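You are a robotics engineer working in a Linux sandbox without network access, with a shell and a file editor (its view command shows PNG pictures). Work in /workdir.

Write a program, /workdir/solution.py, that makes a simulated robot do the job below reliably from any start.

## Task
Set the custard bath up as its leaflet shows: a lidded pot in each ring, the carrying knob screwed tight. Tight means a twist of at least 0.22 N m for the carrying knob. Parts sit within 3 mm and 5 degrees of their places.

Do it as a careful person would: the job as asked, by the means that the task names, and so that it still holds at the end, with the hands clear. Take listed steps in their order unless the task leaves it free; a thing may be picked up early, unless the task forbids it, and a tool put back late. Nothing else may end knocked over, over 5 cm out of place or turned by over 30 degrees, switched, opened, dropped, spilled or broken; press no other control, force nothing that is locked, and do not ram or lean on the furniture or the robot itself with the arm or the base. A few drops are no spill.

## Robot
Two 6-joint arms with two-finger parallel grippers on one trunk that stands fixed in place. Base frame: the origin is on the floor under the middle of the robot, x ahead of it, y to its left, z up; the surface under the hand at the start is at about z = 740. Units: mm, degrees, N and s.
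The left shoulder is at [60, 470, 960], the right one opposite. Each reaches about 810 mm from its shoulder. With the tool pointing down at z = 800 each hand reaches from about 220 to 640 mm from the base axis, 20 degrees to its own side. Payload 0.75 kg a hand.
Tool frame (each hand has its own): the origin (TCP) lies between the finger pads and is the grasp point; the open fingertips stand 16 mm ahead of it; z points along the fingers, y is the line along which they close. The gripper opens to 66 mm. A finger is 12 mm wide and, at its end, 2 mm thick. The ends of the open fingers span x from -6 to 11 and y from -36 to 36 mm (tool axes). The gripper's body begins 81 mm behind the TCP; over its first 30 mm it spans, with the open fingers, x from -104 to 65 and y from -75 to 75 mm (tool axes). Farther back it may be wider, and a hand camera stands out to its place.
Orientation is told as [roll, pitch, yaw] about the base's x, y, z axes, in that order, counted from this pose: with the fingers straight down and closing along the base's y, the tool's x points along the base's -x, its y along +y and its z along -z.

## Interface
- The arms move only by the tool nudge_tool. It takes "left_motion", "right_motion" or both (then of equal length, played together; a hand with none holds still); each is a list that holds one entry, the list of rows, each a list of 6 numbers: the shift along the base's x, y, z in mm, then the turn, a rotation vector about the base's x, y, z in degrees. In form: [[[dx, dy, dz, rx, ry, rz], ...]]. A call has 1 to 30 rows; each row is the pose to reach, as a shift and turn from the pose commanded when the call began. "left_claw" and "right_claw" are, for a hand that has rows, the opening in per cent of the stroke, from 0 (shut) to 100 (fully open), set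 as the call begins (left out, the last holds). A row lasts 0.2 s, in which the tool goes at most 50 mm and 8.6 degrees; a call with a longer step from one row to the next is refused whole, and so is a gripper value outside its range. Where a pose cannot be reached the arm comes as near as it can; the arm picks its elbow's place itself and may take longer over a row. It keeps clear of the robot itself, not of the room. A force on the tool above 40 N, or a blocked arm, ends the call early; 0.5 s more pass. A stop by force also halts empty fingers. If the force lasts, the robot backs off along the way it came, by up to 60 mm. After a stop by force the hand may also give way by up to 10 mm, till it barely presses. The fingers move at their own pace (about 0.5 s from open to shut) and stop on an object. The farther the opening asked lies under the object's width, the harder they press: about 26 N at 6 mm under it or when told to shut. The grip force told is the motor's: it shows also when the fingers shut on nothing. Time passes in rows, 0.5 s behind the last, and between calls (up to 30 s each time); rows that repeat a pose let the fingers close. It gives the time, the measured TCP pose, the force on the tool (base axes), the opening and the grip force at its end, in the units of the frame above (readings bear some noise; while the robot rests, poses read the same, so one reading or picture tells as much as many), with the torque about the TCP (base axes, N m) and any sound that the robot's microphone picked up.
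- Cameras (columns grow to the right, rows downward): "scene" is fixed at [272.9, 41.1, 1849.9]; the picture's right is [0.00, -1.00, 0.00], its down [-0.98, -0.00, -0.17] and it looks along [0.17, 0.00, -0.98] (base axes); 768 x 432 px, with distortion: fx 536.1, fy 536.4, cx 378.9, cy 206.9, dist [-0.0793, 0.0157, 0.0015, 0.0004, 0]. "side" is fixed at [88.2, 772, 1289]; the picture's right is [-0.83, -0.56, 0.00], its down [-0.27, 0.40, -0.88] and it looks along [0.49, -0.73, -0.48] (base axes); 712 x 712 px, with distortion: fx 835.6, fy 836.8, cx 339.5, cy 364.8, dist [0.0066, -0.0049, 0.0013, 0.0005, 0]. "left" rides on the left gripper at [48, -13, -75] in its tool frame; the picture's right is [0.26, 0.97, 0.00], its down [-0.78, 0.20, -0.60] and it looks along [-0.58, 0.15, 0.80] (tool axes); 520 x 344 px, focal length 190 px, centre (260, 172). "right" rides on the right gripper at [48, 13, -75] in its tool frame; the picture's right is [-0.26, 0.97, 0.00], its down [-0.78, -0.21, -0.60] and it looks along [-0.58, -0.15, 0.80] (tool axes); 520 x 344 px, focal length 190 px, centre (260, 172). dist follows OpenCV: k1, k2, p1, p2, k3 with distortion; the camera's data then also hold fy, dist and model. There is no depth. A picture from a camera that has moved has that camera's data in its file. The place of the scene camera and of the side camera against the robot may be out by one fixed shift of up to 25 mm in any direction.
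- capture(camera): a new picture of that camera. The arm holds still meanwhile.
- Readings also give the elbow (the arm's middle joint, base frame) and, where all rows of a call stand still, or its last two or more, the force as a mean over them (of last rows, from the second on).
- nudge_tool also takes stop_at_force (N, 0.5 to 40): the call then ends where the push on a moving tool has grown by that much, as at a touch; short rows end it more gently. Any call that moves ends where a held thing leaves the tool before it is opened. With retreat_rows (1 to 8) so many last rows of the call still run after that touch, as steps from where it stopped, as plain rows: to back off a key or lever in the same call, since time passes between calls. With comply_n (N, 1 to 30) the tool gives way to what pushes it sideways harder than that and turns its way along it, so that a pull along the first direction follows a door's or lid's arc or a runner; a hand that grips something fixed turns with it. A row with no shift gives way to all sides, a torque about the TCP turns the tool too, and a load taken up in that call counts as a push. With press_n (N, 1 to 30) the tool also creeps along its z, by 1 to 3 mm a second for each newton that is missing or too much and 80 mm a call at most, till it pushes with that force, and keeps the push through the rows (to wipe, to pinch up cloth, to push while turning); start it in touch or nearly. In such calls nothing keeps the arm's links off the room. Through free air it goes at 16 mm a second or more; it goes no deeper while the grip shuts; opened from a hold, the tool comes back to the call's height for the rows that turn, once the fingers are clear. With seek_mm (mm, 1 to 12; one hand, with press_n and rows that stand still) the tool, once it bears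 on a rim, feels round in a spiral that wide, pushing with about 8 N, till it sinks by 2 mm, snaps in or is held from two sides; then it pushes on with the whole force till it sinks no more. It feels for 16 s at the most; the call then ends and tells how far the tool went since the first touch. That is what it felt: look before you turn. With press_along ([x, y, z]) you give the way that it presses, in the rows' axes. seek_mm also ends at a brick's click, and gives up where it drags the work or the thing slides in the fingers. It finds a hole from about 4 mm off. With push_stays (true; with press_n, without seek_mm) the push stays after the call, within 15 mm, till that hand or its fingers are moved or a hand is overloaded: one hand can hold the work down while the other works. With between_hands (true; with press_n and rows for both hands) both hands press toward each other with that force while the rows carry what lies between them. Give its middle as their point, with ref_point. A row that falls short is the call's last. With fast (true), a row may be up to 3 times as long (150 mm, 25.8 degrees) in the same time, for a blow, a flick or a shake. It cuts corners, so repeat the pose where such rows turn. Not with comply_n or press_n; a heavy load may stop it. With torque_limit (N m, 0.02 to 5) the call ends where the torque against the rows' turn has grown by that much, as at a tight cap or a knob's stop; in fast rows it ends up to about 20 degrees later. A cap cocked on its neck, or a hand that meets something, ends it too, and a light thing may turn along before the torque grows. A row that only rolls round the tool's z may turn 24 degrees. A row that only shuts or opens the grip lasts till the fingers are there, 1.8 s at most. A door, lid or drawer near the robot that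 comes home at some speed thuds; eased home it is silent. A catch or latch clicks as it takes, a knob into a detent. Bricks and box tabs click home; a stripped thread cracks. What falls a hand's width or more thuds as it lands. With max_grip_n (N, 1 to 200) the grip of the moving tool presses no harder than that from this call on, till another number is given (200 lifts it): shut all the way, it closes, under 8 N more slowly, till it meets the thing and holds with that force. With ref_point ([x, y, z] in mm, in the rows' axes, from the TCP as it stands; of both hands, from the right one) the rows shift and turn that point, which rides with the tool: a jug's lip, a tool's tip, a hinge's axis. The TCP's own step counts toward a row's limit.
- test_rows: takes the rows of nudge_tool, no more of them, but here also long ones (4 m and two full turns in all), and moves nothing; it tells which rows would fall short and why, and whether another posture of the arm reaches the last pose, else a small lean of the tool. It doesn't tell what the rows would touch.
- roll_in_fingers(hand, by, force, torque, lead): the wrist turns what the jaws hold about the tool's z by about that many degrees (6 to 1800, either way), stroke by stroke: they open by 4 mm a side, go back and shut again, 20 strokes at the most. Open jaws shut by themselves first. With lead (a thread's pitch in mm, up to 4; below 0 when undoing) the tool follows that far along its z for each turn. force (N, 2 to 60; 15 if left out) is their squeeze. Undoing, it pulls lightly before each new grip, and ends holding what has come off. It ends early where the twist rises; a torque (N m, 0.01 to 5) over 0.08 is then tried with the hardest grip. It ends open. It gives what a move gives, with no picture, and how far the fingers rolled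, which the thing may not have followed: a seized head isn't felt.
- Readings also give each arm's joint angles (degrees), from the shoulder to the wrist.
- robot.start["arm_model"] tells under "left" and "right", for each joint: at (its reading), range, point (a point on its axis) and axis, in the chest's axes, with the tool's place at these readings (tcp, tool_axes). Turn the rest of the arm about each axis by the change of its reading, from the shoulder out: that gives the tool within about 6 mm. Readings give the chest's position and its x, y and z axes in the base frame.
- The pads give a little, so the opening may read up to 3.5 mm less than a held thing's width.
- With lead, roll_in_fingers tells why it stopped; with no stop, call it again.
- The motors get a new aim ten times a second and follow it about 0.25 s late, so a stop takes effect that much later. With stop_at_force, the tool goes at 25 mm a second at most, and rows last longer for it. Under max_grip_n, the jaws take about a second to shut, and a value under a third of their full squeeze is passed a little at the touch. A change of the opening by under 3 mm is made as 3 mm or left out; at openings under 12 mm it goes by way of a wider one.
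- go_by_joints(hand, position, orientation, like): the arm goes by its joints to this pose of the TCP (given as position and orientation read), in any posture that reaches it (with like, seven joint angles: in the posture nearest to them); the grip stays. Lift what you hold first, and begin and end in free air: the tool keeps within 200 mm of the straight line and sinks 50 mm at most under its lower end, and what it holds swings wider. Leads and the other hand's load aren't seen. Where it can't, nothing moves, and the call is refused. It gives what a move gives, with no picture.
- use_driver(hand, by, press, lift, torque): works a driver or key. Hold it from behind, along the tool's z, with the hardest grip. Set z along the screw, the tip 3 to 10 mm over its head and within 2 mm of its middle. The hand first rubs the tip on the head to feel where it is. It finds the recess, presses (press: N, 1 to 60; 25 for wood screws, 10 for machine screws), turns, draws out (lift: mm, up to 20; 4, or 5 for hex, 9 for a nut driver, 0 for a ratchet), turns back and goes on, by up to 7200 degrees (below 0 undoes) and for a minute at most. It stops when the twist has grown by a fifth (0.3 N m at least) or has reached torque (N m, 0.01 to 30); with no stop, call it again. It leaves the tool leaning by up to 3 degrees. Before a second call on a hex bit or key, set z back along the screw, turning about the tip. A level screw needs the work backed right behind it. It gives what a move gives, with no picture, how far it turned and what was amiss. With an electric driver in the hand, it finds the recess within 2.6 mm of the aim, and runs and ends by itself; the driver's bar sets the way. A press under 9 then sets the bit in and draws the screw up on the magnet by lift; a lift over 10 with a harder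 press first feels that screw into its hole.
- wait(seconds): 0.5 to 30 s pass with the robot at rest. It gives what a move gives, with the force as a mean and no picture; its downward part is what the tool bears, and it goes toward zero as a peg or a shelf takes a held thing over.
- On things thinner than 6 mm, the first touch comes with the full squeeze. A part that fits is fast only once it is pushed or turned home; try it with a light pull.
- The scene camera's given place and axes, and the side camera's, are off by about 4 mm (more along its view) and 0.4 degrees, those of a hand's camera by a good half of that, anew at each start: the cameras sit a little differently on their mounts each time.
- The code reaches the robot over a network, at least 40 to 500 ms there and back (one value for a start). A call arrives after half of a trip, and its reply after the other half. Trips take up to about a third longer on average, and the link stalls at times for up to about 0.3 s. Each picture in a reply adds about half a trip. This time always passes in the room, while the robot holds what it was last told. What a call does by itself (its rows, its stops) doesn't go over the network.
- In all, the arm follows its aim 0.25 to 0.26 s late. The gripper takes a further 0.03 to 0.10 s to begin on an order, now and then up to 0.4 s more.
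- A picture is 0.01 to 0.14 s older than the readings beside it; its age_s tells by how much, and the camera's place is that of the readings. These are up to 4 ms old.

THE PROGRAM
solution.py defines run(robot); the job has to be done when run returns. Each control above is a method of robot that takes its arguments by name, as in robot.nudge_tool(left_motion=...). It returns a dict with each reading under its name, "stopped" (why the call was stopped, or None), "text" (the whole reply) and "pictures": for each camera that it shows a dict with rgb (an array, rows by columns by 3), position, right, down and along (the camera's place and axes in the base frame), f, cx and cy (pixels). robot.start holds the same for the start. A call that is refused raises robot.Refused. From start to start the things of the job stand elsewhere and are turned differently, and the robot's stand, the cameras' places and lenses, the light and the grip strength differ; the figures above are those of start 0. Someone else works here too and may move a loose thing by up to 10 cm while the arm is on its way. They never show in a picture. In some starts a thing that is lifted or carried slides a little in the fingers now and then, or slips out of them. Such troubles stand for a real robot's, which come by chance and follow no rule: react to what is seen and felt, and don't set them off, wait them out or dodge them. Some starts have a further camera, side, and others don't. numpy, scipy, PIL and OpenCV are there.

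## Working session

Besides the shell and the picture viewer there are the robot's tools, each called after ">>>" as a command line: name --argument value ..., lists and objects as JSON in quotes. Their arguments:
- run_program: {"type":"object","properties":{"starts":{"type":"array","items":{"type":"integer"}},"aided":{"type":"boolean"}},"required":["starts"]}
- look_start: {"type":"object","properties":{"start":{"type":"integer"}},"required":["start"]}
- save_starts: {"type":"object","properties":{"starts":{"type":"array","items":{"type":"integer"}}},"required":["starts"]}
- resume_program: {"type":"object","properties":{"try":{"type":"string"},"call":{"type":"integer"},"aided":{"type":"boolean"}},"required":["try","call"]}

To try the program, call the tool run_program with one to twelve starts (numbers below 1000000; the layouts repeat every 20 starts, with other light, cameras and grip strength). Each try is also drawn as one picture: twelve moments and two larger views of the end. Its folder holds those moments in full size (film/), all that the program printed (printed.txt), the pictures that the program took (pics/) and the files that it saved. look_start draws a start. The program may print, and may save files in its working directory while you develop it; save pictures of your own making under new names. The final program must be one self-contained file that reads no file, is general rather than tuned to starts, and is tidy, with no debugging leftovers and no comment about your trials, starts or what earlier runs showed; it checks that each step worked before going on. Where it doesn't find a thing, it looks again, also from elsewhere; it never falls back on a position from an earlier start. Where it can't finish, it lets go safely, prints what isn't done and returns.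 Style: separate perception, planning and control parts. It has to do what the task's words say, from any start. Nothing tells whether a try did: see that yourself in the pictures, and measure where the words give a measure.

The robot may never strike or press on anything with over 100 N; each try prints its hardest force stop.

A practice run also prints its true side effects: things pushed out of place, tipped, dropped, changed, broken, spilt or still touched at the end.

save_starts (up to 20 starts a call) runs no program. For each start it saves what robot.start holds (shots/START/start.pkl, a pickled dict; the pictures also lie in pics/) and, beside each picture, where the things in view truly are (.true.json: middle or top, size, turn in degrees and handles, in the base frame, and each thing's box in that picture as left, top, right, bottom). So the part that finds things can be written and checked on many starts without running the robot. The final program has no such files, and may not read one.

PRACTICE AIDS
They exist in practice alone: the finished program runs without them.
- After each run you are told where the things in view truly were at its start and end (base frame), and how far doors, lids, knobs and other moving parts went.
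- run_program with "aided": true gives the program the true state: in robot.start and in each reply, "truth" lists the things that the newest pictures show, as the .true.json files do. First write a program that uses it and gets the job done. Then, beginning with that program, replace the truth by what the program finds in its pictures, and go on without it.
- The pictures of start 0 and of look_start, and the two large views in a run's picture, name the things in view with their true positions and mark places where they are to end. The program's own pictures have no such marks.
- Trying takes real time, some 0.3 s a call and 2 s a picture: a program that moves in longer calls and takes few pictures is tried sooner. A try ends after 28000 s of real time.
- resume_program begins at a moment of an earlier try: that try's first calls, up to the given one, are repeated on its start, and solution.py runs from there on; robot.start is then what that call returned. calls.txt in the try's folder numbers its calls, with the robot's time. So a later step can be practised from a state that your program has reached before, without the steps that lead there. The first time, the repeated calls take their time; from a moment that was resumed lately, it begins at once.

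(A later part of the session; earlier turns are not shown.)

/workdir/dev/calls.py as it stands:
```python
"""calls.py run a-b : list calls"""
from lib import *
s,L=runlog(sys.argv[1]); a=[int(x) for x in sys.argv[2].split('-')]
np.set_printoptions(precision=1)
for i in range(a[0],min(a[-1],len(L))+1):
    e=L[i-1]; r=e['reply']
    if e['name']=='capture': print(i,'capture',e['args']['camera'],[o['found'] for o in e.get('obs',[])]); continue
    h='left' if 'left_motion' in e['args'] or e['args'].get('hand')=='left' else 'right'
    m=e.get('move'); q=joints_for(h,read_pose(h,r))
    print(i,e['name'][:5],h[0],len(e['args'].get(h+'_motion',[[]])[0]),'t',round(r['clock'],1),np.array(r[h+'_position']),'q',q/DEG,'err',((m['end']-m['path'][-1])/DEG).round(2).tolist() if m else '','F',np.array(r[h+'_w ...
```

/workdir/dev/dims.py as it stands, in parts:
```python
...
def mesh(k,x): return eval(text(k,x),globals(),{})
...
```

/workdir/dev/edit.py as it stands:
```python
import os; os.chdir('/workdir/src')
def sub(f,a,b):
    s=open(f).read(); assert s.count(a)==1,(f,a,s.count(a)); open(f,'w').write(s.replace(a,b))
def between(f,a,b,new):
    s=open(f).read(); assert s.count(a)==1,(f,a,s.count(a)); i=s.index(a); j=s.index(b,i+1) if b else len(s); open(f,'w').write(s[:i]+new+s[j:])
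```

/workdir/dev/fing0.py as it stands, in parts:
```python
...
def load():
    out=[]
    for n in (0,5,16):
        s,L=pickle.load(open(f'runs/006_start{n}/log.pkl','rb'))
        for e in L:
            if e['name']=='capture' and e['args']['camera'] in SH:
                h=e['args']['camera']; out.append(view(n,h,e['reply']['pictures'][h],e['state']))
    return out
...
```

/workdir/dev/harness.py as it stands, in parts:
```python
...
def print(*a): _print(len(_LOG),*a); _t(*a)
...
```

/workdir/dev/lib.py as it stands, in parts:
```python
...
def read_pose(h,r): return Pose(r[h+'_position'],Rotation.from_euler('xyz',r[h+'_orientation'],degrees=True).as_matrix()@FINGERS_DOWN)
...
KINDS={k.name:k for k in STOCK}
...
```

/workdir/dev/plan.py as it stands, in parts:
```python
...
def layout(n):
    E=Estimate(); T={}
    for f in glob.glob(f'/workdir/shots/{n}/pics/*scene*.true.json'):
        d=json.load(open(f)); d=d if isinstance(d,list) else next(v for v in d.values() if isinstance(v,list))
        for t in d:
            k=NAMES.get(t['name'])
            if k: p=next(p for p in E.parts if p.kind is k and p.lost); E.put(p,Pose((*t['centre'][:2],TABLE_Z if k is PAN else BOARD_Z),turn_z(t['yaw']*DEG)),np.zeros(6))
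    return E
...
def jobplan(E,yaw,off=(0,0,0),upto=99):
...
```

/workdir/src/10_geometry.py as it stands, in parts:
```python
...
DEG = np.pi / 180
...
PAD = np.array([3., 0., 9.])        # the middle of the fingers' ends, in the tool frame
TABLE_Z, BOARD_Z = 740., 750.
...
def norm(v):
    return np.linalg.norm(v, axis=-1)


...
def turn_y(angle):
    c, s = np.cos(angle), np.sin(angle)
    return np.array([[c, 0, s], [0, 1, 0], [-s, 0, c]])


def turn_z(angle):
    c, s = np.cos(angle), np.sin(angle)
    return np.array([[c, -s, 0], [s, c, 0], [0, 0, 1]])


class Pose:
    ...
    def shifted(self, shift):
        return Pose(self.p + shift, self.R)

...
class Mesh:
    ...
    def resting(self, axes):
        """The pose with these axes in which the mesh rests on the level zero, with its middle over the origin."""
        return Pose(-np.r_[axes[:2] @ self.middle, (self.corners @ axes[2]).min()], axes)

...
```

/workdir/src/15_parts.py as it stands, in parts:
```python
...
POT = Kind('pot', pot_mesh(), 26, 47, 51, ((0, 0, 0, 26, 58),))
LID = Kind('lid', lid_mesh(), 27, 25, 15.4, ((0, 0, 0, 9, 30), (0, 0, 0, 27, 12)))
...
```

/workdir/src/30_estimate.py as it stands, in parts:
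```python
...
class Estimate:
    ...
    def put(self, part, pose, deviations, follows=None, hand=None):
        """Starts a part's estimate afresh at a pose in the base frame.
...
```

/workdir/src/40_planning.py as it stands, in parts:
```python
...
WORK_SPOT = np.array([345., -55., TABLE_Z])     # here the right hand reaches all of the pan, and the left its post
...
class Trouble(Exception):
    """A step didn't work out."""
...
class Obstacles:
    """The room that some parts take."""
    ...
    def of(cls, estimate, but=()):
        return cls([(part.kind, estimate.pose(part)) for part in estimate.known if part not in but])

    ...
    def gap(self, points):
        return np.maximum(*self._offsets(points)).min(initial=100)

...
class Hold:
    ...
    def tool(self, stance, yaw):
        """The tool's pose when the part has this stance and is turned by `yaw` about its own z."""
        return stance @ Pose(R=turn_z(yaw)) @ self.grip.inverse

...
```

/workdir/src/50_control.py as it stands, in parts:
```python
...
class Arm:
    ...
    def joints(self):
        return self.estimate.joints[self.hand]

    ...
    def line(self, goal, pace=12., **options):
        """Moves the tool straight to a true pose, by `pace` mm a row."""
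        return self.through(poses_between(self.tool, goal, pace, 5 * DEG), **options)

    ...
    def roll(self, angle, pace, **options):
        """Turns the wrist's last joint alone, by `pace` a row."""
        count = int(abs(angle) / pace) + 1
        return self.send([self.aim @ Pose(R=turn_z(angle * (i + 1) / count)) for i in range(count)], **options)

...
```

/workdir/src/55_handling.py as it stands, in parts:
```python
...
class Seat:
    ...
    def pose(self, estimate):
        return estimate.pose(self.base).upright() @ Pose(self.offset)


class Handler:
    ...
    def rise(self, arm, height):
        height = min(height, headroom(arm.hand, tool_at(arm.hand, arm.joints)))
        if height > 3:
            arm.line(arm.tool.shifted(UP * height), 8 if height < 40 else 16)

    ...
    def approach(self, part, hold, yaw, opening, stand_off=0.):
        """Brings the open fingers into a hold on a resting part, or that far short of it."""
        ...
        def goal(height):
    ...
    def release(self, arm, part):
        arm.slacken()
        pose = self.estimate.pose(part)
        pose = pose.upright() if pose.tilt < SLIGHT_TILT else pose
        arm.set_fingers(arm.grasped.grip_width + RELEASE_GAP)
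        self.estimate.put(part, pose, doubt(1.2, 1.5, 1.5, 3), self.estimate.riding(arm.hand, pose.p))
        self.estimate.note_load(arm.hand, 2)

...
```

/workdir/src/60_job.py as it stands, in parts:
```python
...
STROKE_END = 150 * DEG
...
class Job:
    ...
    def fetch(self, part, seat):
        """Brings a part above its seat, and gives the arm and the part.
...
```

>>> run_program --starts '[11,13,3,12,14,8]' --aided true

```text
start 11: the program ran to its end; ended at 1193 s after 587 calls; force stops 0; side effects: none; picture: runs/020_start11/film.png
truly, at the start (base frame, mm): water bath pan middle [482.0, -9.0, 802.0], turned -92.0 degrees; perforated steel trivet middle [598.0, 330.0, 764.0], turned -90.0 degrees; spacer sleeve middle [635.0, 185.0, 757.0], turned -90.0 degrees; four-ring pot holder middle [620.0, -398.0, 783.0], turned -90.0 degrees; custard pot middle [550.0, -243.0, 779.0], turned -90.0 degrees; pot lid middle [527.0, 185.0, 765.0], turned -90.0 degrees; custard pot middle [465.0, -243.0, 779.0], turned -90.0 degrees; pot lid middle [452.0, 190.0, 765.0], turned -90.0 degrees; custard pot middle [465.0, -328.0, 779.0], turned -90.0 degrees; pot lid middle [452.0, 275.0, 765.0], turned -90.0 degrees; custard pot middle [465.0, -413.0, 779.0], turned -90.0 degrees; pot lid middle [452.0, 360.0, 765.0], turned -90.0 degrees; carrying knob middle [650.0, -248.0, 764.0], turned -90.0 degrees; trivet board middle [555.0, 290.0, 745.0], turned -90.0 degrees; pot board middle [565.0, -343.0, 745.0], turned -90.0 degrees
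truly, at the end (base frame, mm): water bath pan middle [476.0, -9.0, 802.0], turned -97.0 degrees; perforated steel trivet middle [475.0, -9.0, 759.0], turned -86.0 degrees; spacer sleeve middle [475.0, -10.0, 780.0], turned -116.0 degrees; four-ring pot holder middle [476.0, -9.0, 820.0], turned -7.0 degrees; custard pot middle [440.0, 36.0, 783.0], turned -155.0 degrees; pot lid middle [441.0, 35.0, 821.0], turned -116.0 degrees; custard pot middle [522.0, 28.0, 783.0], turned 77.0 degrees; pot lid middle [522.0, 29.0, 821.0], turned 173.0 degrees; custard pot middle [511.0, -55.0, 783.0], turned -16.0 degrees; pot lid middle [510.0, -56.0, 821.0], turned -26.0 degrees; custard pot middle [430.0, -45.0, 783.0], turned -56.0 degrees; pot lid middle [429.0, -46.0, 821.0], turned 133.0 degrees; carrying knob middle [476.0, -9.0, 868.0], turned 140.0 degrees; checked napkin middle [475.0, -644.0, 758.0], its own corners [[512.0, -611.0, 741.0], [571.0, -702.0, 741.0], [487.0, -741.0, 741.0], [345.0, -535.0, 741.0]], 28% lying open; pot board middle [565.0, -343.0, 745.0], turned -90.0 degrees; trivet board middle [555.0, 290.0, 745.0], turned -90.0 degrees
134    ! ['stopped in row 10 (right hand): the held thing left the tool; the commanded pose is now the measured one']
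135 the holder slipped out of the fingers; trying again
145   made out holder [ 591. -367.  783.] tilt 0 score 0.83 true [593.0, -367.0, 783.0] 0
185 the knob is not where it should be; trying again
267    ! ['stopped in row 11 (right hand): the torque grew by the amount asked; the commanded pose is now the measured one']
274   twist 0.444
407    ! ['stopped in row 5 (left hand): the held thing left the tool; the commanded pose is now the measured one']
408 the lid slipped out of the fingers; trying again
418   made out lid [289. 532. 748.] tilt 132 score 0.44 true [452.0, 360.0, 765.0] 0
425   made out lid [448. 191. 765.] tilt 0 score 0.96 true [452.0, 192.0, 765.0] 0
587 pics 167 clock 1193 real s 1443 cpu 64

start 13: the program ran to its end; ended at 1029 s after 588 calls; force stops 0; side effects: none; picture: runs/020_start13/film.png
truly, at the start (base frame, mm): water bath pan middle [568.0, -28.0, 802.0], turned -94.0 degrees; perforated steel trivet middle [598.0, 330.0, 764.0], turned -90.0 degrees; spacer sleeve middle [635.0, 185.0, 757.0], turned -90.0 degrees; four-ring pot holder middle [614.0, -396.0, 783.0], turned -88.0 degrees; custard pot middle [539.0, -243.0, 779.0], turned -88.0 degrees; pot lid middle [527.0, 185.0, 765.0], turned -90.0 degrees; custard pot middle [454.0, -246.0, 779.0], turned -88.0 degrees; pot lid middle [452.0, 190.0, 765.0], turned -90.0 degrees; custard pot middle [456.0, -331.0, 779.0], turned -88.0 degrees; pot lid middle [452.0, 275.0, 765.0], turned -90.0 degrees; custard pot middle [459.0, -416.0, 779.0], turned -88.0 degrees; pot lid middle [452.0, 360.0, 765.0], turned -90.0 degrees; carrying knob middle [639.0, -245.0, 764.0], turned -88.0 degrees; pot board middle [557.0, -343.0, 745.0], turned -88.0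 degrees; trivet board middle [555.0, 290.0, 745.0], turned -90.0 degrees
truly, at the end (base frame, mm): water bath pan middle [569.0, -28.0, 802.0], turned -93.0 degrees; perforated steel trivet middle [569.0, -28.0, 759.0], turned -141.0 degrees; spacer sleeve middle [569.0, -28.0, 780.0], turned -117.0 degrees; four-ring pot holder middle [568.0, -28.0, 820.0], turned -3.0 degrees; custard pot middle [529.0, 15.0, 783.0], turned -155.0 degrees; pot lid middle [529.0, 14.0, 821.0], turned -117.0 degrees; custard pot middle [611.0, 11.0, 783.0], turned -114.0 degrees; pot lid middle [612.0, 11.0, 821.0], turned 173.0 degrees; custard pot middle [607.0, -73.0, 783.0], turned -5.0 degrees; pot lid middle [607.0, -73.0, 821.0], turned -28.0 degrees; custard pot middle [525.0, -67.0, 783.0], turned -49.0 degrees; pot lid middle [525.0, -68.0, 821.0], turned 83.0 degrees; carrying knob middle [569.0, -28.0, 868.0], turned 90.0 degrees; checked napkin middle [475.0, -644.0, 758.0], its own corners [[512.0, -611.0, 741.0], [571.0, -702.0, 741.0], [487.0, -741.0, 741.0], [345.0, -535.0, 741.0]], 28% lying open; pot board middle [557.0, -343.0, 745.0], turned -88.0 degrees; trivet board middle [555.0, 290.0, 745.0], turned -90.0 degrees
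199 the thread did not take the knob; trying again
291    ! ['stopped in row 11 (right hand): the torque grew by the amount asked; the commanded pose is now the measured one']
296   twist 0.452
408   sunk False pot off [0.7 0.5 3.1] tilt 0.3
588 pics 168 clock 1029 real s 1306 cpu 50

start 3: the program ran to its end; ended at 1000 s after 566 calls; force stops 0; side effects: none; picture: runs/020_start3/film.png
truly, at the start (base frame, mm): water bath pan middle [533.0, -22.0, 802.0], turned -86.0 degrees; perforated steel trivet middle [595.0, 330.0, 764.0], turned -99.0 degrees; spacer sleeve middle [608.0, 181.0, 757.0], turned -99.0 degrees; four-ring pot holder middle [613.0, -384.0, 783.0], turned -87.0 degrees; custard pot middle [534.0, -233.0, 779.0], turned -87.0 degrees; pot lid middle [501.0, 199.0, 765.0], turned -99.0 degrees; custard pot middle [449.0, -238.0, 779.0], turned -87.0 degrees; pot lid middle [428.0, 216.0, 765.0], turned -99.0 degrees; custard pot middle [454.0, -323.0, 779.0], turned -87.0 degrees; pot lid middle [442.0, 300.0, 765.0], turned -99.0 degrees; custard pot middle [459.0, -407.0, 779.0], turned -87.0 degrees; pot lid middle [456.0, 384.0, 765.0], turned -99.0 degrees; carrying knob middle [634.0, -232.0, 764.0], turned -87.0 degrees; pot board middle [554.0, -332.0, 745.0], turned -87.0 degrees; trivet board middle [546.0, 298.0, 745.0], turned -99.0 degrees
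truly, at the end (base frame, mm): water bath pan middle [517.0, -19.0, 802.0], turned -89.0 degrees; perforated steel trivet middle [517.0, -18.0, 759.0], turned -146.0 degrees; spacer sleeve middle [517.0, -18.0, 780.0], turned -129.0 degrees; four-ring pot holder middle [518.0, -18.0, 820.0], turned -89.0 degrees; custard pot middle [475.0, 23.0, 783.0], turned -156.0 degrees; pot lid middle [475.0, 23.0, 821.0], turned -118.0 degrees; custard pot middle [558.0, 24.0, 783.0], turned 84.0 degrees; pot lid middle [558.0, 23.0, 821.0], turned -129.0 degrees; custard pot middle [559.0, -59.0, 783.0], turned -6.0 degrees; pot lid middle [559.0, -58.0, 821.0], turned -59.0 degrees; custard pot middle [477.0, -60.0, 783.0], turned -46.0 degrees; pot lid middle [476.0, -60.0, 821.0], turned 72.0 degrees; carrying knob middle [517.0, -19.0, 868.0], turned 140.0 degrees; checked napkin middle [475.0, -644.0, 758.0], its own corners [[512.0, -611.0, 741.0], [571.0, -702.0, 741.0], [487.0, -741.0, 741.0], [345.0, -535.0, 741.0]], 28% lying open; pot board middle [554.0, -332.0, 745.0], turned -87.0 degrees; trivet board middle [546.0, 298.0, 745.0], turned -99.0 degrees
35 something stops the fingers at the pan; trying again
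270    ! ['stopped in row 10 (right hand): the torque grew by the amount asked; the commanded pose is now the measured one']
283   twist 0.482
566 pics 161 clock 1000 real s 1281 cpu 49

start 12: the program ran to its end; ended at 1058 s after 552 calls; force stops 0; side effects: none; picture: runs/020_start12/film.png
truly, at the start (base frame, mm): water bath pan middle [539.0, -25.0, 802.0], turned -85.0 degrees; perforated steel trivet middle [587.0, 324.0, 764.0], turned -89.0 degrees; spacer sleeve middle [625.0, 179.0, 757.0], turned -89.0 degrees; four-ring pot holder middle [596.0, -390.0, 783.0], turned -88.0 degrees; custard pot middle [521.0, -238.0, 779.0], turned -88.0 degrees; pot lid middle [517.0, 178.0, 765.0], turned -89.0 degrees; custard pot middle [436.0, -240.0, 779.0], turned -88.0 degrees; pot lid middle [442.0, 182.0, 765.0], turned -89.0 degrees; custard pot middle [439.0, -325.0, 779.0], turned -88.0 degrees; pot lid middle [441.0, 267.0, 765.0], turned -89.0 degrees; custard pot middle [441.0, -410.0, 779.0], turned -88.0 degrees; pot lid middle [440.0, 352.0, 765.0], turned -89.0 degrees; carrying knob middle [621.0, -239.0, 764.0], turned -88.0 degrees; pot board middle [539.0, -337.0, 745.0], turned -88.0 degrees; trivet board middle [544.0, 283.0, 745.0], turned -89.0 degrees
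truly, at the end (base frame, mm): water bath pan middle [521.0, -27.0, 802.0], turned -87.0 degrees; perforated steel trivet middle [521.0, -26.0, 759.0], turned -83.0 degrees; spacer sleeve middle [521.0, -26.0, 780.0], turned -115.0 degrees; four-ring pot holder middle [522.0, -26.0, 820.0], turned 3.0 degrees; custard pot middle [478.0, 12.0, 783.0], turned -154.0 degrees; pot lid middle [478.0, 11.0, 821.0], turned -115.0 degrees; custard pot middle [561.0, 17.0, 783.0], turned 86.0 degrees; pot lid middle [561.0, 17.0, 821.0], turned -134.0 degrees; custard pot middle [565.0, -67.0, 783.0], turned -3.0 degrees; pot lid middle [564.0, -67.0, 821.0], turned -35.0 degrees; custard pot middle [483.0, -70.0, 783.0], turned -45.0 degrees; pot lid middle [482.0, -70.0, 821.0], turned 45.0 degrees; carrying knob middle [521.0, -27.0, 868.0], turned 6.0 degrees; checked napkin middle [475.0, -644.0, 758.0], its own corners [[512.0, -611.0, 741.0], [571.0, -702.0, 741.0], [487.0, -741.0, 741.0], [345.0, -535.0, 741.0]], 28% lying open; pot board middle [539.0, -337.0, 745.0], turned -88.0 degrees; trivet board middle [544.0, 283.0, 745.0], turned -89.0 degrees
255    ! ['stopped in row 10 (right hand): the torque grew by the amount asked; the commanded pose is now the measured one']
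271   twist 0.428
536    ! ["right hand out of reach, approached as far as the arm can: row 1 (row 1: the arm would meet the robot's body; short by 3.0 mm and 0.0 degrees)"]
552 pics 155 clock 1058 real s 1352 cpu 45

start 14: the program ran to its end; ended at 1038 s after 552 calls; force stops 0; side effects: none; picture: runs/020_start14/film.png
truly, at the start (base frame, mm): water bath pan middle [557.0, -17.0, 802.0], turned -88.0 degrees; perforated steel trivet middle [601.0, 348.0, 764.0], turned -99.0 degrees; spacer sleeve middle [615.0, 199.0, 757.0], turned -99.0 degrees; four-ring pot holder middle [596.0, -390.0, 783.0], turned -94.0 degrees; custard pot middle [538.0, -230.0, 779.0], turned -94.0 degrees; pot lid middle [508.0, 216.0, 765.0], turned -99.0 degrees; custard pot middle [453.0, -224.0, 779.0], turned -94.0 degrees; pot lid middle [435.0, 233.0, 765.0], turned -99.0 degrees; custard pot middle [447.0, -309.0, 779.0], turned -94.0 degrees; pot lid middle [448.0, 317.0, 765.0], turned -99.0 degrees; custard pot middle [441.0, -393.0, 779.0], turned -94.0 degrees; pot lid middle [461.0, 401.0, 765.0], turned -99.0 degrees; carrying knob middle [638.0, -243.0, 764.0], turned -94.0 degrees; pot board middle [546.0, -331.0, 745.0], turned -94.0 degrees
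truly, at the end (base frame, mm): water bath pan middle [562.0, -19.0, 802.0], turned -88.0 degrees; perforated steel trivet middle [562.0, -19.0, 759.0], turned 165.0 degrees; spacer sleeve middle [562.0, -19.0, 780.0], turned -127.0 degrees; four-ring pot holder middle [562.0, -19.0, 820.0], turned 2.0 degrees; custard pot middle [519.0, 20.0, 783.0], turned -161.0 degrees; pot lid middle [519.0, 20.0, 821.0], turned -116.0 degrees; custard pot middle [601.0, 23.0, 783.0], turned 78.0 degrees; pot lid middle [602.0, 22.0, 821.0], turned -126.0 degrees; custard pot middle [605.0, -60.0, 783.0], turned -2.0 degrees; pot lid middle [604.0, -60.0, 821.0], turned -136.0 degrees; custard pot middle [521.0, -62.0, 783.0], turned -51.0 degrees; pot lid middle [521.0, -63.0, 821.0], turned 24.0 degrees; carrying knob middle [562.0, -19.0, 868.0], turned 116.0 degrees; checked napkin middle [475.0, -644.0, 758.0], its own corners [[512.0, -611.0, 741.0], [571.0, -702.0, 741.0], [487.0, -741.0, 741.0], [345.0, -535.0, 741.0]], 28% lying open; pot board middle [546.0, -331.0, 745.0], turned -94.0 degrees; trivet board middle [552.0, 315.0, 745.0], turned -99.0 degrees
253    ! ['stopped in row 10 (right hand): the torque grew by the amount asked; the commanded pose is now the measured one']
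263   twist 0.428
552 pics 158 clock 1038 real s 1325 cpu 45

start 8: the program ran to its end; ended at 1343 s after 649 calls; force stops 0; side effects: none; picture: runs/020_start8/film.png
truly, at the start (base frame, mm): water bath pan middle [477.0, -10.0, 802.0], turned -94.0 degrees; perforated steel trivet middle [586.0, 349.0, 764.0], turned -88.0 degrees; spacer sleeve middle [628.0, 205.0, 757.0], turned -88.0 degrees; four-ring pot holder middle [600.0, -369.0, 783.0], turned -86.0 degrees; custard pot middle [519.0, -219.0, 779.0], turned -86.0 degrees; pot lid middle [521.0, 201.0, 765.0], turned -88.0 degrees; custard pot middle [435.0, -225.0, 779.0], turned -86.0 degrees; pot lid middle [445.0, 203.0, 765.0], turned -88.0 degrees; custard pot middle [441.0, -310.0, 779.0], turned -86.0 degrees; pot lid middle [442.0, 288.0, 765.0], turned -88.0 degrees; custard pot middle [446.0, -394.0, 779.0], turned -86.0 degrees; pot lid middle [439.0, 373.0, 765.0], turned -88.0 degrees; carrying knob middle [620.0, -217.0, 764.0], turned -86.0 degrees; pot board middle [541.0, -318.0, 745.0], turned -86.0 degrees
truly, at the end (base frame, mm): water bath pan middle [478.0, -7.0, 802.0], turned -95.0 degrees; perforated steel trivet middle [478.0, -7.0, 759.0], turned -170.0 degrees; spacer sleeve middle [478.0, -7.0, 780.0], turned -106.0 degrees; four-ring pot holder middle [478.0, -7.0, 820.0], turned -95.0 degrees; custard pot middle [439.0, 37.0, 783.0], turned -152.0 degrees; pot lid middle [440.0, 36.0, 821.0], turned -106.0 degrees; custard pot middle [523.0, 29.0, 783.0], turned -110.0 degrees; pot lid middle [522.0, 29.0, 821.0], turned 167.0 degrees; custard pot middle [515.0, -52.0, 783.0], turned -21.0 degrees; pot lid middle [515.0,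 -52.0, 821.0], turned -109.0 degrees; custard pot middle [433.0, -45.0, 783.0], turned -61.0 degrees; pot lid middle [433.0, -46.0, 821.0], turned 133.0 degrees; carrying knob middle [478.0, -7.0, 868.0], turned 122.0 degrees; checked napkin middle [475.0, -644.0, 758.0], its own corners [[512.0, -611.0, 741.0], [571.0, -702.0, 741.0], [487.0, -741.0, 741.0], [345.0, -535.0, 741.0]], 28% lying open; pot board middle [542.0, -318.0, 745.0], turned -86.0 degrees; trivet board middle [545.0, 307.0, 745.0], turned -88.0 degrees
73   sunk False trivet off [ 0.  -0.9  5.4] tilt 0.5
142    ! ['stopped in row 11 (right hand): the held thing left the tool; the commanded pose is now the measured one']
143 the holder slipped out of the fingers; trying again
152   made out holder [ 562. -333.  783.] tilt 0 score 0.78 true [564.0, -330.0, 783.0] 0
157   made out holder [ 563. -333.  783.] tilt 0 score 0.82 true [564.0, -330.0, 783.0] 0
287    ! ['stopped in row 11 (right hand): the torque grew by the amount asked; the commanded pose is now the measured one']
293   twist 0.47
397    ! ['stopped in row 8 (right hand): the held thing left the tool; the commanded pose is now the measured one']
398 the pot slipped out of the fingers; trying again
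408   made out pot [ 377. -336.  774.] tilt 15 score 0.86 true [379.0, -334.0, 774.0] 16
420    ! ['stopped in row 5 (right hand): the held thing left the tool; the commanded pose is now the measured one']
421 the pot slipped out of the fingers; trying again
432   made out pot [ 370. -337.  770.] tilt 0 score 0.88 true [373.0, -335.0, 769.0] 0
498    ! ['stopped in row 9 (left hand): the held thing left the tool; the commanded pose is now the measured one']
499 the lid slipped out of the fingers; trying again
510   made out lid [443. 197. 765.] tilt 0 score 0.96 true [443.0, 200.0, 765.0] 0
649 pics 187 clock 1343 real s 1578 cpu 86
```

```bash
cd /workdir/dev && rm -rf ../old/src_v31 && cp -r ../src ../old/src_v31; python calls.py 020_start13 188-202 | cut -c1-200; grep -n "knob" ../runs/020_start13/trace.txt | head -14;  python calls.py 020_start3 31-35 | cut -c1-200
```

```text
188 capture right [{12: True, 0: True, 1: True, 11: True, 6: False}]
189 nudge r 5 t 344.4 [344.7 -55.2 896.1] q [  55.2   33.6   72.1    0.8   74.6 -148.9] err [0.0, -0.29, 0.2, 0.02, -0.19, 0.02] F [-0.7 -1.1 -2.1] w 36.1 
190 capture right [{12: True, 0: True, 1: True, 11: True, 6: False}]
191 nudge r 5 t 346.4 [344.2 -54.9 887.1] q [  55.4   34.6   72.2    0.5   74.2 -148.6] err [0.1, -0.36, 0.03, -0.17, -0.02, 0.3] F [-1.2 -1.4  1.7] w 36.1 
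192 capture right [{12: True, 0: True, 1: True, 11: True, 6: False}]
193 nudge r 20 t 351.3 [344.4 -54.9 887.2] q [55.3 34.5 72.2  0.7 74.1 81.7] err  F [-1.4 -2.2  0.6] w 36.1 
194 nudge r 6 t 353.1 [344.4 -55.  887.2] q [ 55.3  34.5  72.2   0.7  74.2 150.6] err  F [-1.6 -1.3  0.2] w 36.1 
195 nudge r 3 t 354.2 [344.1 -55.1 892.2] q [ 55.4  34.3  71.6   0.6  75.2 150.9] err [0.03, 0.17, -0.1, -0.01, 0.15, 0.24] F [ 5.5  9.7 -0.4] w 36.1 
196 nudge r 3 t 355.4 [344.1 -55.2 887.7] q [ 55.3  34.4  72.3   0.7  74.2 150.9] err [0.01, -0.1, 0.08, 0.0, 0.02, 0.21] F [ 3.2  6.1 -1.4] w 36.1 
197 nudge r 20 t 360.0 [344.3 -55.1 888.2] q [55.3 34.3 72.4  0.7 74.1 -7.5] err  F [-2.  -2.5 -3. ] w 36.1 
198 nudge r 18 t 364.2 [344.3 -55.3 888.7] q [  55.4   34.3   72.3    0.5   74.3 -150. ] err  F [-1.3 -2.8 -1.5] w 36.1 
199 nudge r 5 t 365.8 [344.  -55.9 906.6] q [  55.4   33.3   70.6    0.5   77.1 -150.1] err [0.01, 0.09, 0.27, -0.05, -0.22, -0.15] F [ 7.8 12.5 -0.8] w 36.1 
200 nudge r 20 t 370.9 [ 251.3 -174.6  814. ] q [ 56.   16.6 119.8   2.8  43.1 -41.9] err  F [0.  1.6 4.5] w 36.1 
201 nudge r 20 t 375.4 [ 355.4 -288.5  789. ] q [ 32.4  19.3 122.2  -2.4  37.3  54.1] err  F [-6.9 -4.8  2.2] w 36.1 
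202 nudge r 5 t 377.0 [ 357.9 -289.6  788.2] q [ 32.1  19.8 121.6  -2.5  37.7  56.1] err [0.07, 0.3, -0.07, 0.16, 0.28, -0.13] F [ 5.1  3.9 -4.4] w 36.1 
14:5   placed knob 11 [ 637.6 -225.6  750. ] 28
37:150 STEP 6 start the knob on its thread t 276
38:162   at knob right lean 20 az 20 q [20.9 54.2 59.2  0.8 47.   2.3] [ 639.2 -246.7  749.4]
39:163   pinch knob 36.4
41:171   aside knob [ 562.2 -370.6  749.5] 1 
42:181   at knob right lean 0 az 10 q [10.9 45.5 75.1  0.8 59.9  2.3] [ 562.9 -371.   749. ]
43:182   pinch knob 36.4
44:190   lined knob off [0.4 0.3 9.9] tilt 1.0
45:191   sunk True knob off [-0.1  0.3  1. ] tilt 0.4
46:199 the thread did not take the knob; trying again
48:208   aside knob [ 360.5 -289.6  739.6] 0 
49:208 STEP 6 start the knob on its thread t 385
50:220   at knob right lean 0 az 30 q [ 30.6  24.2 120.1   1.   35.9   2. ] [ 359.9 -289.9  739.8]
51:221   pinch knob 36.4
31 capture right [{0: True}]
32 nudge r 5 t 84.5 [430.5 -32.5 800.5] q [ 48.4  49.1  63.1   4.3  59.3 -56.4] err [0.09, 0.2, -0.11, -0.25, -0.15, 0.22] F [ 6.5  6.9 -0.5] w 26.0 
33 capture right [{0: True}]
34 nudge r 6 t 86.5 [428.6 -34.  775.4] q [ 48.4  51.4  63.9   4.6  56.7 -57.2] err [0.1, 0.28, 0.09, -0.21, 0.07, -0.12] F [ 5.3  6.4 -2.7] w 26.0 
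35 nudge r 3 t 87.7 [432.3 -30.4 781.7] q [ 48.3  51.3  62.9   4.9  57.1 -57.2] err [-0.03, 0.21, -0.98, 0.09, 0.4, -0.08] F [ 1.   0.4 -1.7] w 26.0 
```

```bash
cd /workdir/dev && cat > tw2.py <<'EOF'
"""tw2.py RUN: pull test rise, free-run twist, and the twists while snugging"""
from lib import *
for f in sorted(glob.glob(f'/workdir/runs/{sys.argv[1]}*/log.pkl')):
    s,L=pickle.load(open(f,'rb')); tw=lambda e:-read_pose('right',e['reply']).R[:,2]@e['reply']['right_ft_torque']; z=lambda e:e['reply']['right_position'][2]
    I=[i for i,e in enumerate(L) if 'torque_limit' in e['args']]
    if not I: continue
    pulls=['%.1f'%(z(L[i+1])-z(L[i])) for i in I if L[i]['args']['torque_limit']==.2]
    j=I[-1]+2; T=[]
    while j<len(L) and L[j]['name']=='nudge_tool' and len(L[j]['args']['right_motion'][0])!=2: T.append(round(100*tw(L[j]))); j+=1
    Y=[[t['yaw'] for t in e['reply'].get('truth',[]) if 'pan' in t['name']] for e in L[I[-1]-6:j+4] if e['name']=='capture']
    print(f.split('/')[-2],'pull',*pulls,'free',*[round(100*tw(L[i])) for i in I],'snug',*T,Y[0],Y[-1])
EOF
python tw2.py 020; python tw2.py 018
```

```text
020_start11 pull -0.1 0.2 free 7 9 5 2 8 8 2 7 5 9 6 8 6 -2 -31 snug -1 17 29 34 34 43 [-101.0] [-101.0]
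020_start12 pull -0.1 0.0 free 8 11 9 10 7 6 5 6 0 4 1 10 5 4 -19 snug -2 14 18 28 25 28 33 34 40 28 39 38 40 35 42 [-91.0] [-91.0]
020_start13 pull 0.0 5.0 -0.3 0.2 free 4 8 2 -1 -1 5 6 10 0 6 2 6 2 9 4 7 7 6 -37 snug 1 17 28 44 [-95.0] [-96.0]
020_start14 pull -0.2 0.1 free 9 6 2 6 4 9 3 5 5 9 5 9 4 8 -26 snug 1 16 31 30 38 34 42 41 45 [-91.0] [-91.0]
020_start3 pull -0.2 0.0 free 11 7 1 4 7 5 7 7 12 9 10 8 4 12 -22 snug 4 14 33 33 33 37 33 37 36 42 42 51 [-89.0] [-89.0]
020_start8 pull -0.2 0.2 free 11 4 8 5 6 8 9 7 10 5 5 4 1 8 -37 snug 3 13 27 39 48 [-100.0] [-100.0]
018_start10 pull -0.1 0.2 free 6 7 5 11 1 8 5 5 4 7 10 5 3 5 -27 snug 0 15 21 33 34 33 38 40 41 43 [-87.0] [-88.0]
018_start11 pull -0.2 0.1 free 6 6 7 3 7 2 5 8 5 5 2 8 0 8 -34 snug -1 13 33 38 45 [-98.0] [-98.0]
018_start13 pull -0.2 0.1 free 3 7 1 6 5 5 6 5 3 5 9 6 2 8 -33 snug -1 15 30 35 40 45 [-104.0] [-104.0]
018_start15 pull -0.1 0.2 free 6 8 7 4 1 5 0 1 4 0 3 7 8 3 -26 snug 0 12 31 32 36 38 45 [-84.0] [-85.0]
018_start16 pull -0.2 0.1 free -2 5 8 5 7 4 9 4 4 5 8 4 12 4 -29 snug -1 15 29 36 39 [-82.0] [-82.0]
018_start17 pull -0.2 0.3 free 6 7 7 7 7 7 7 9 6 7 7 6 5 10 -32 snug 1 14 28 34 32 38 44 [-84.0] [-85.0]
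018_start18 pull -0.3 0.0 free 8 1 9 4 8 3 5 2 5 4 8 6 7 4 -25 snug -4 14 30 40 40 39 42 42 45 [-84.0] [-84.0]
018_start19 pull 0.0 0.0 free 7 6 4 10 6 8 4 -2 1 6 8 6 10 3 -28 snug -3 12 29 31 39 47 [-85.0] [-85.0]
```

```bash
cd /workdir/dev && cat > /tmp/e5.py <<'EOF'
import sys; sys.path.insert(0,'/workdir/dev')
from edit import *
H='55_handling.py'; J='60_job.py'
between(H,'        arm.line(goal, 7)\n','    def approach(','''        for tolerance in (1.6, 3, 4):
            arm.line(goal, 7)
            miss = norm(arm.tool(PAD) - goal(PAD))
            if not tolerance < miss < 7:
                break
        if miss > tolerance:
            raise Trouble(f'something stops the fingers at the {name}')

''')
between(J,'        loose = arm.tool.p[2]','        handler.release(arm, knob)\n        knob.fitted','''        if arm.tool.p[2] > before.p[2] + 3.5:
            handler.rise(arm, 20)
            raise Trouble('the thread did not take the knob')
        arm.line(before, free=False)
        if cocked:
            arm.roll(-STROKE_END - arm.joints[5], 8 * DEG, torque_limit=.3)
            handler.rise(arm, 20)
            raise Trouble('the knob binds on its first turn')
''')
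EOF
python /tmp/e5.py; cat > lie.py <<'EOF'
"""lie.py kind tilt n: plans the recovery of a toppled part at random places"""
from plan import *
kind=KINDS[sys.argv[1]]; tilt=float(sys.argv[2])*DEG; rs=np.random.RandomState(1)
for n in range(int(sys.argv[3])):
    E=layout(n)
    for out,part,seat in jobplan(E,-90*DEG):
        if part.kind is kind and (kind not in(POT,LID) or sum(p.fitted for p in E.parts if p.kind is kind)==n%4): break
        E.put(part,seat.pose(E),np.zeros(6)); part.fitted=True
    O=Obstacles.of(E,[part]); a=E.pose(part).p
    while 1:
        p=a+(WORK_SPOT-a)*rs.rand()+rs.randn(3)*40; p[2]=TABLE_Z
        if O.gap(p[None])>kind.radius+12: break
    az=rs.uniform(0,360); E.put(part,kind.mesh.resting(turn_z(az*DEG)@turn_y(tilt)).shifted(p),np.zeros(6)); t=time.time()
    try: r=fetch(E,part,seat)
    except Trouble as e: r='!!! '+str(e)
    print(p[:2].round(),round(az),r,round(time.time()-t))
EOF
(python lie.py pot 90 10 > /tmp/a.txt 2>&1; python lie.py sleeve 90 6 >> /tmp/a.txt 2>&1) & (python lie.py lid 132 6 > /tmp/b.txt 2>&1; python lie.py knob 60 4 >> /tmp/b.txt 2>&1;  python lie.py knob 180 3 >> /tmp/b.txt 2>&1); wait; cat /tmp/a.txt /tmp/b.txt
```

```text
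[ 419. -188.] 161 pot (inf r50>280,150) l15:2.0/24 3
[ 491. -248.] 207 pot (inf r90>281,140 t19) l5:1.5/31 3
[ 433. -217.] 37 pot (inf r70>420,-270) r5:1.1/24 3
[ 404. -215.] 334 pot (7.3 r50>420,-270) r5:1.0/24 3
[ 411. -189.] 325 pot (inf r60>280,145 t9) l15:2.0/37 3
[ 445. -214.] 327 pot (inf r60>280,145 t9) l5:1.2/30 3
[ 476. -326.] 303 pot (inf r90>418,-280 t19) r5:1.2/41 3
[ 508. -351.] 349 pot (inf r70>460,-370) r5:1.0/29 3
[ 420. -228.] 5 pot (inf r60>280,145 t9) l15:2.0/37 2
[ 610. -214.] 73 pot (inf r90>281,140 t19) l5:1.5/31 3
[462.  65.] 194 sleeve (inf l60>281,130 t9) l25:2.1/46 3
[434.  48.] 316 !!! cannot take sleeve 1
[566. 261.] 71 sleeve (inf l50>281,150 t9) l25:2.0/41 3
[449.  63.] 300 sleeve (inf l100>285,134 t90) (inf l80>282,150 t20) l25:2.0/46 4
[574. 234.] 161 sleeve (inf l80>282,150 t20) l25:2.0/46 2
[551. 126.] 207 sleeve l40:4.7/28 1
[313. 137.] 74 lid (inf l80>308,176 t45) l15:1.5/25 2
[458. 134.] 207 lid (inf l100>351,183 t45) l5:0.4/27 3
[422. 320.] 37 lid (inf l100>289,153 t45) (8.7 l30>280,150) r30:3.1/26 4
[380. 270.] 239 lid (inf l80>289,153 t45) l30:3.2/42 2
[417. 205.] 85 lid (inf l100>351,183 t45) l15:0.9/30 2
[409. 101.] 6 lid (inf l100>351,183 t45) l5:0.4/27 2
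[ 485. -178.] 194 !!! there is no way to carry the knob 1
[ 440. -160.] 288 knob (inf r40>340,-290) r0:0.0/27 1
[ 553. -143.] 7 knob (inf r70>338,-287 t10) r0:0.1/29 1
[ 468. -119.] 252 !!! cannot take knob 0
[ 485. -178.] 194 knob r0:0.3/30 0
[ 440. -160.] 288 knob r0:0.0/23 0
[ 553. -143.] 7 !!! cannot take knob 0
```

```bash
cd /workdir; ls; wc -l src/*
```

```text
dev
old
pics
runs
shots
solution.py
src
start0
    13 src/00_head.py
   251 src/10_geometry.py
    82 src/15_parts.py
   255 src/20_picture.py
   126 src/25_search.py
   227 src/30_estimate.py
   150 src/35_eyes.py
   383 src/40_planning.py
   139 src/50_control.py
   278 src/55_handling.py
   292 src/60_job.py
  2196 total
```

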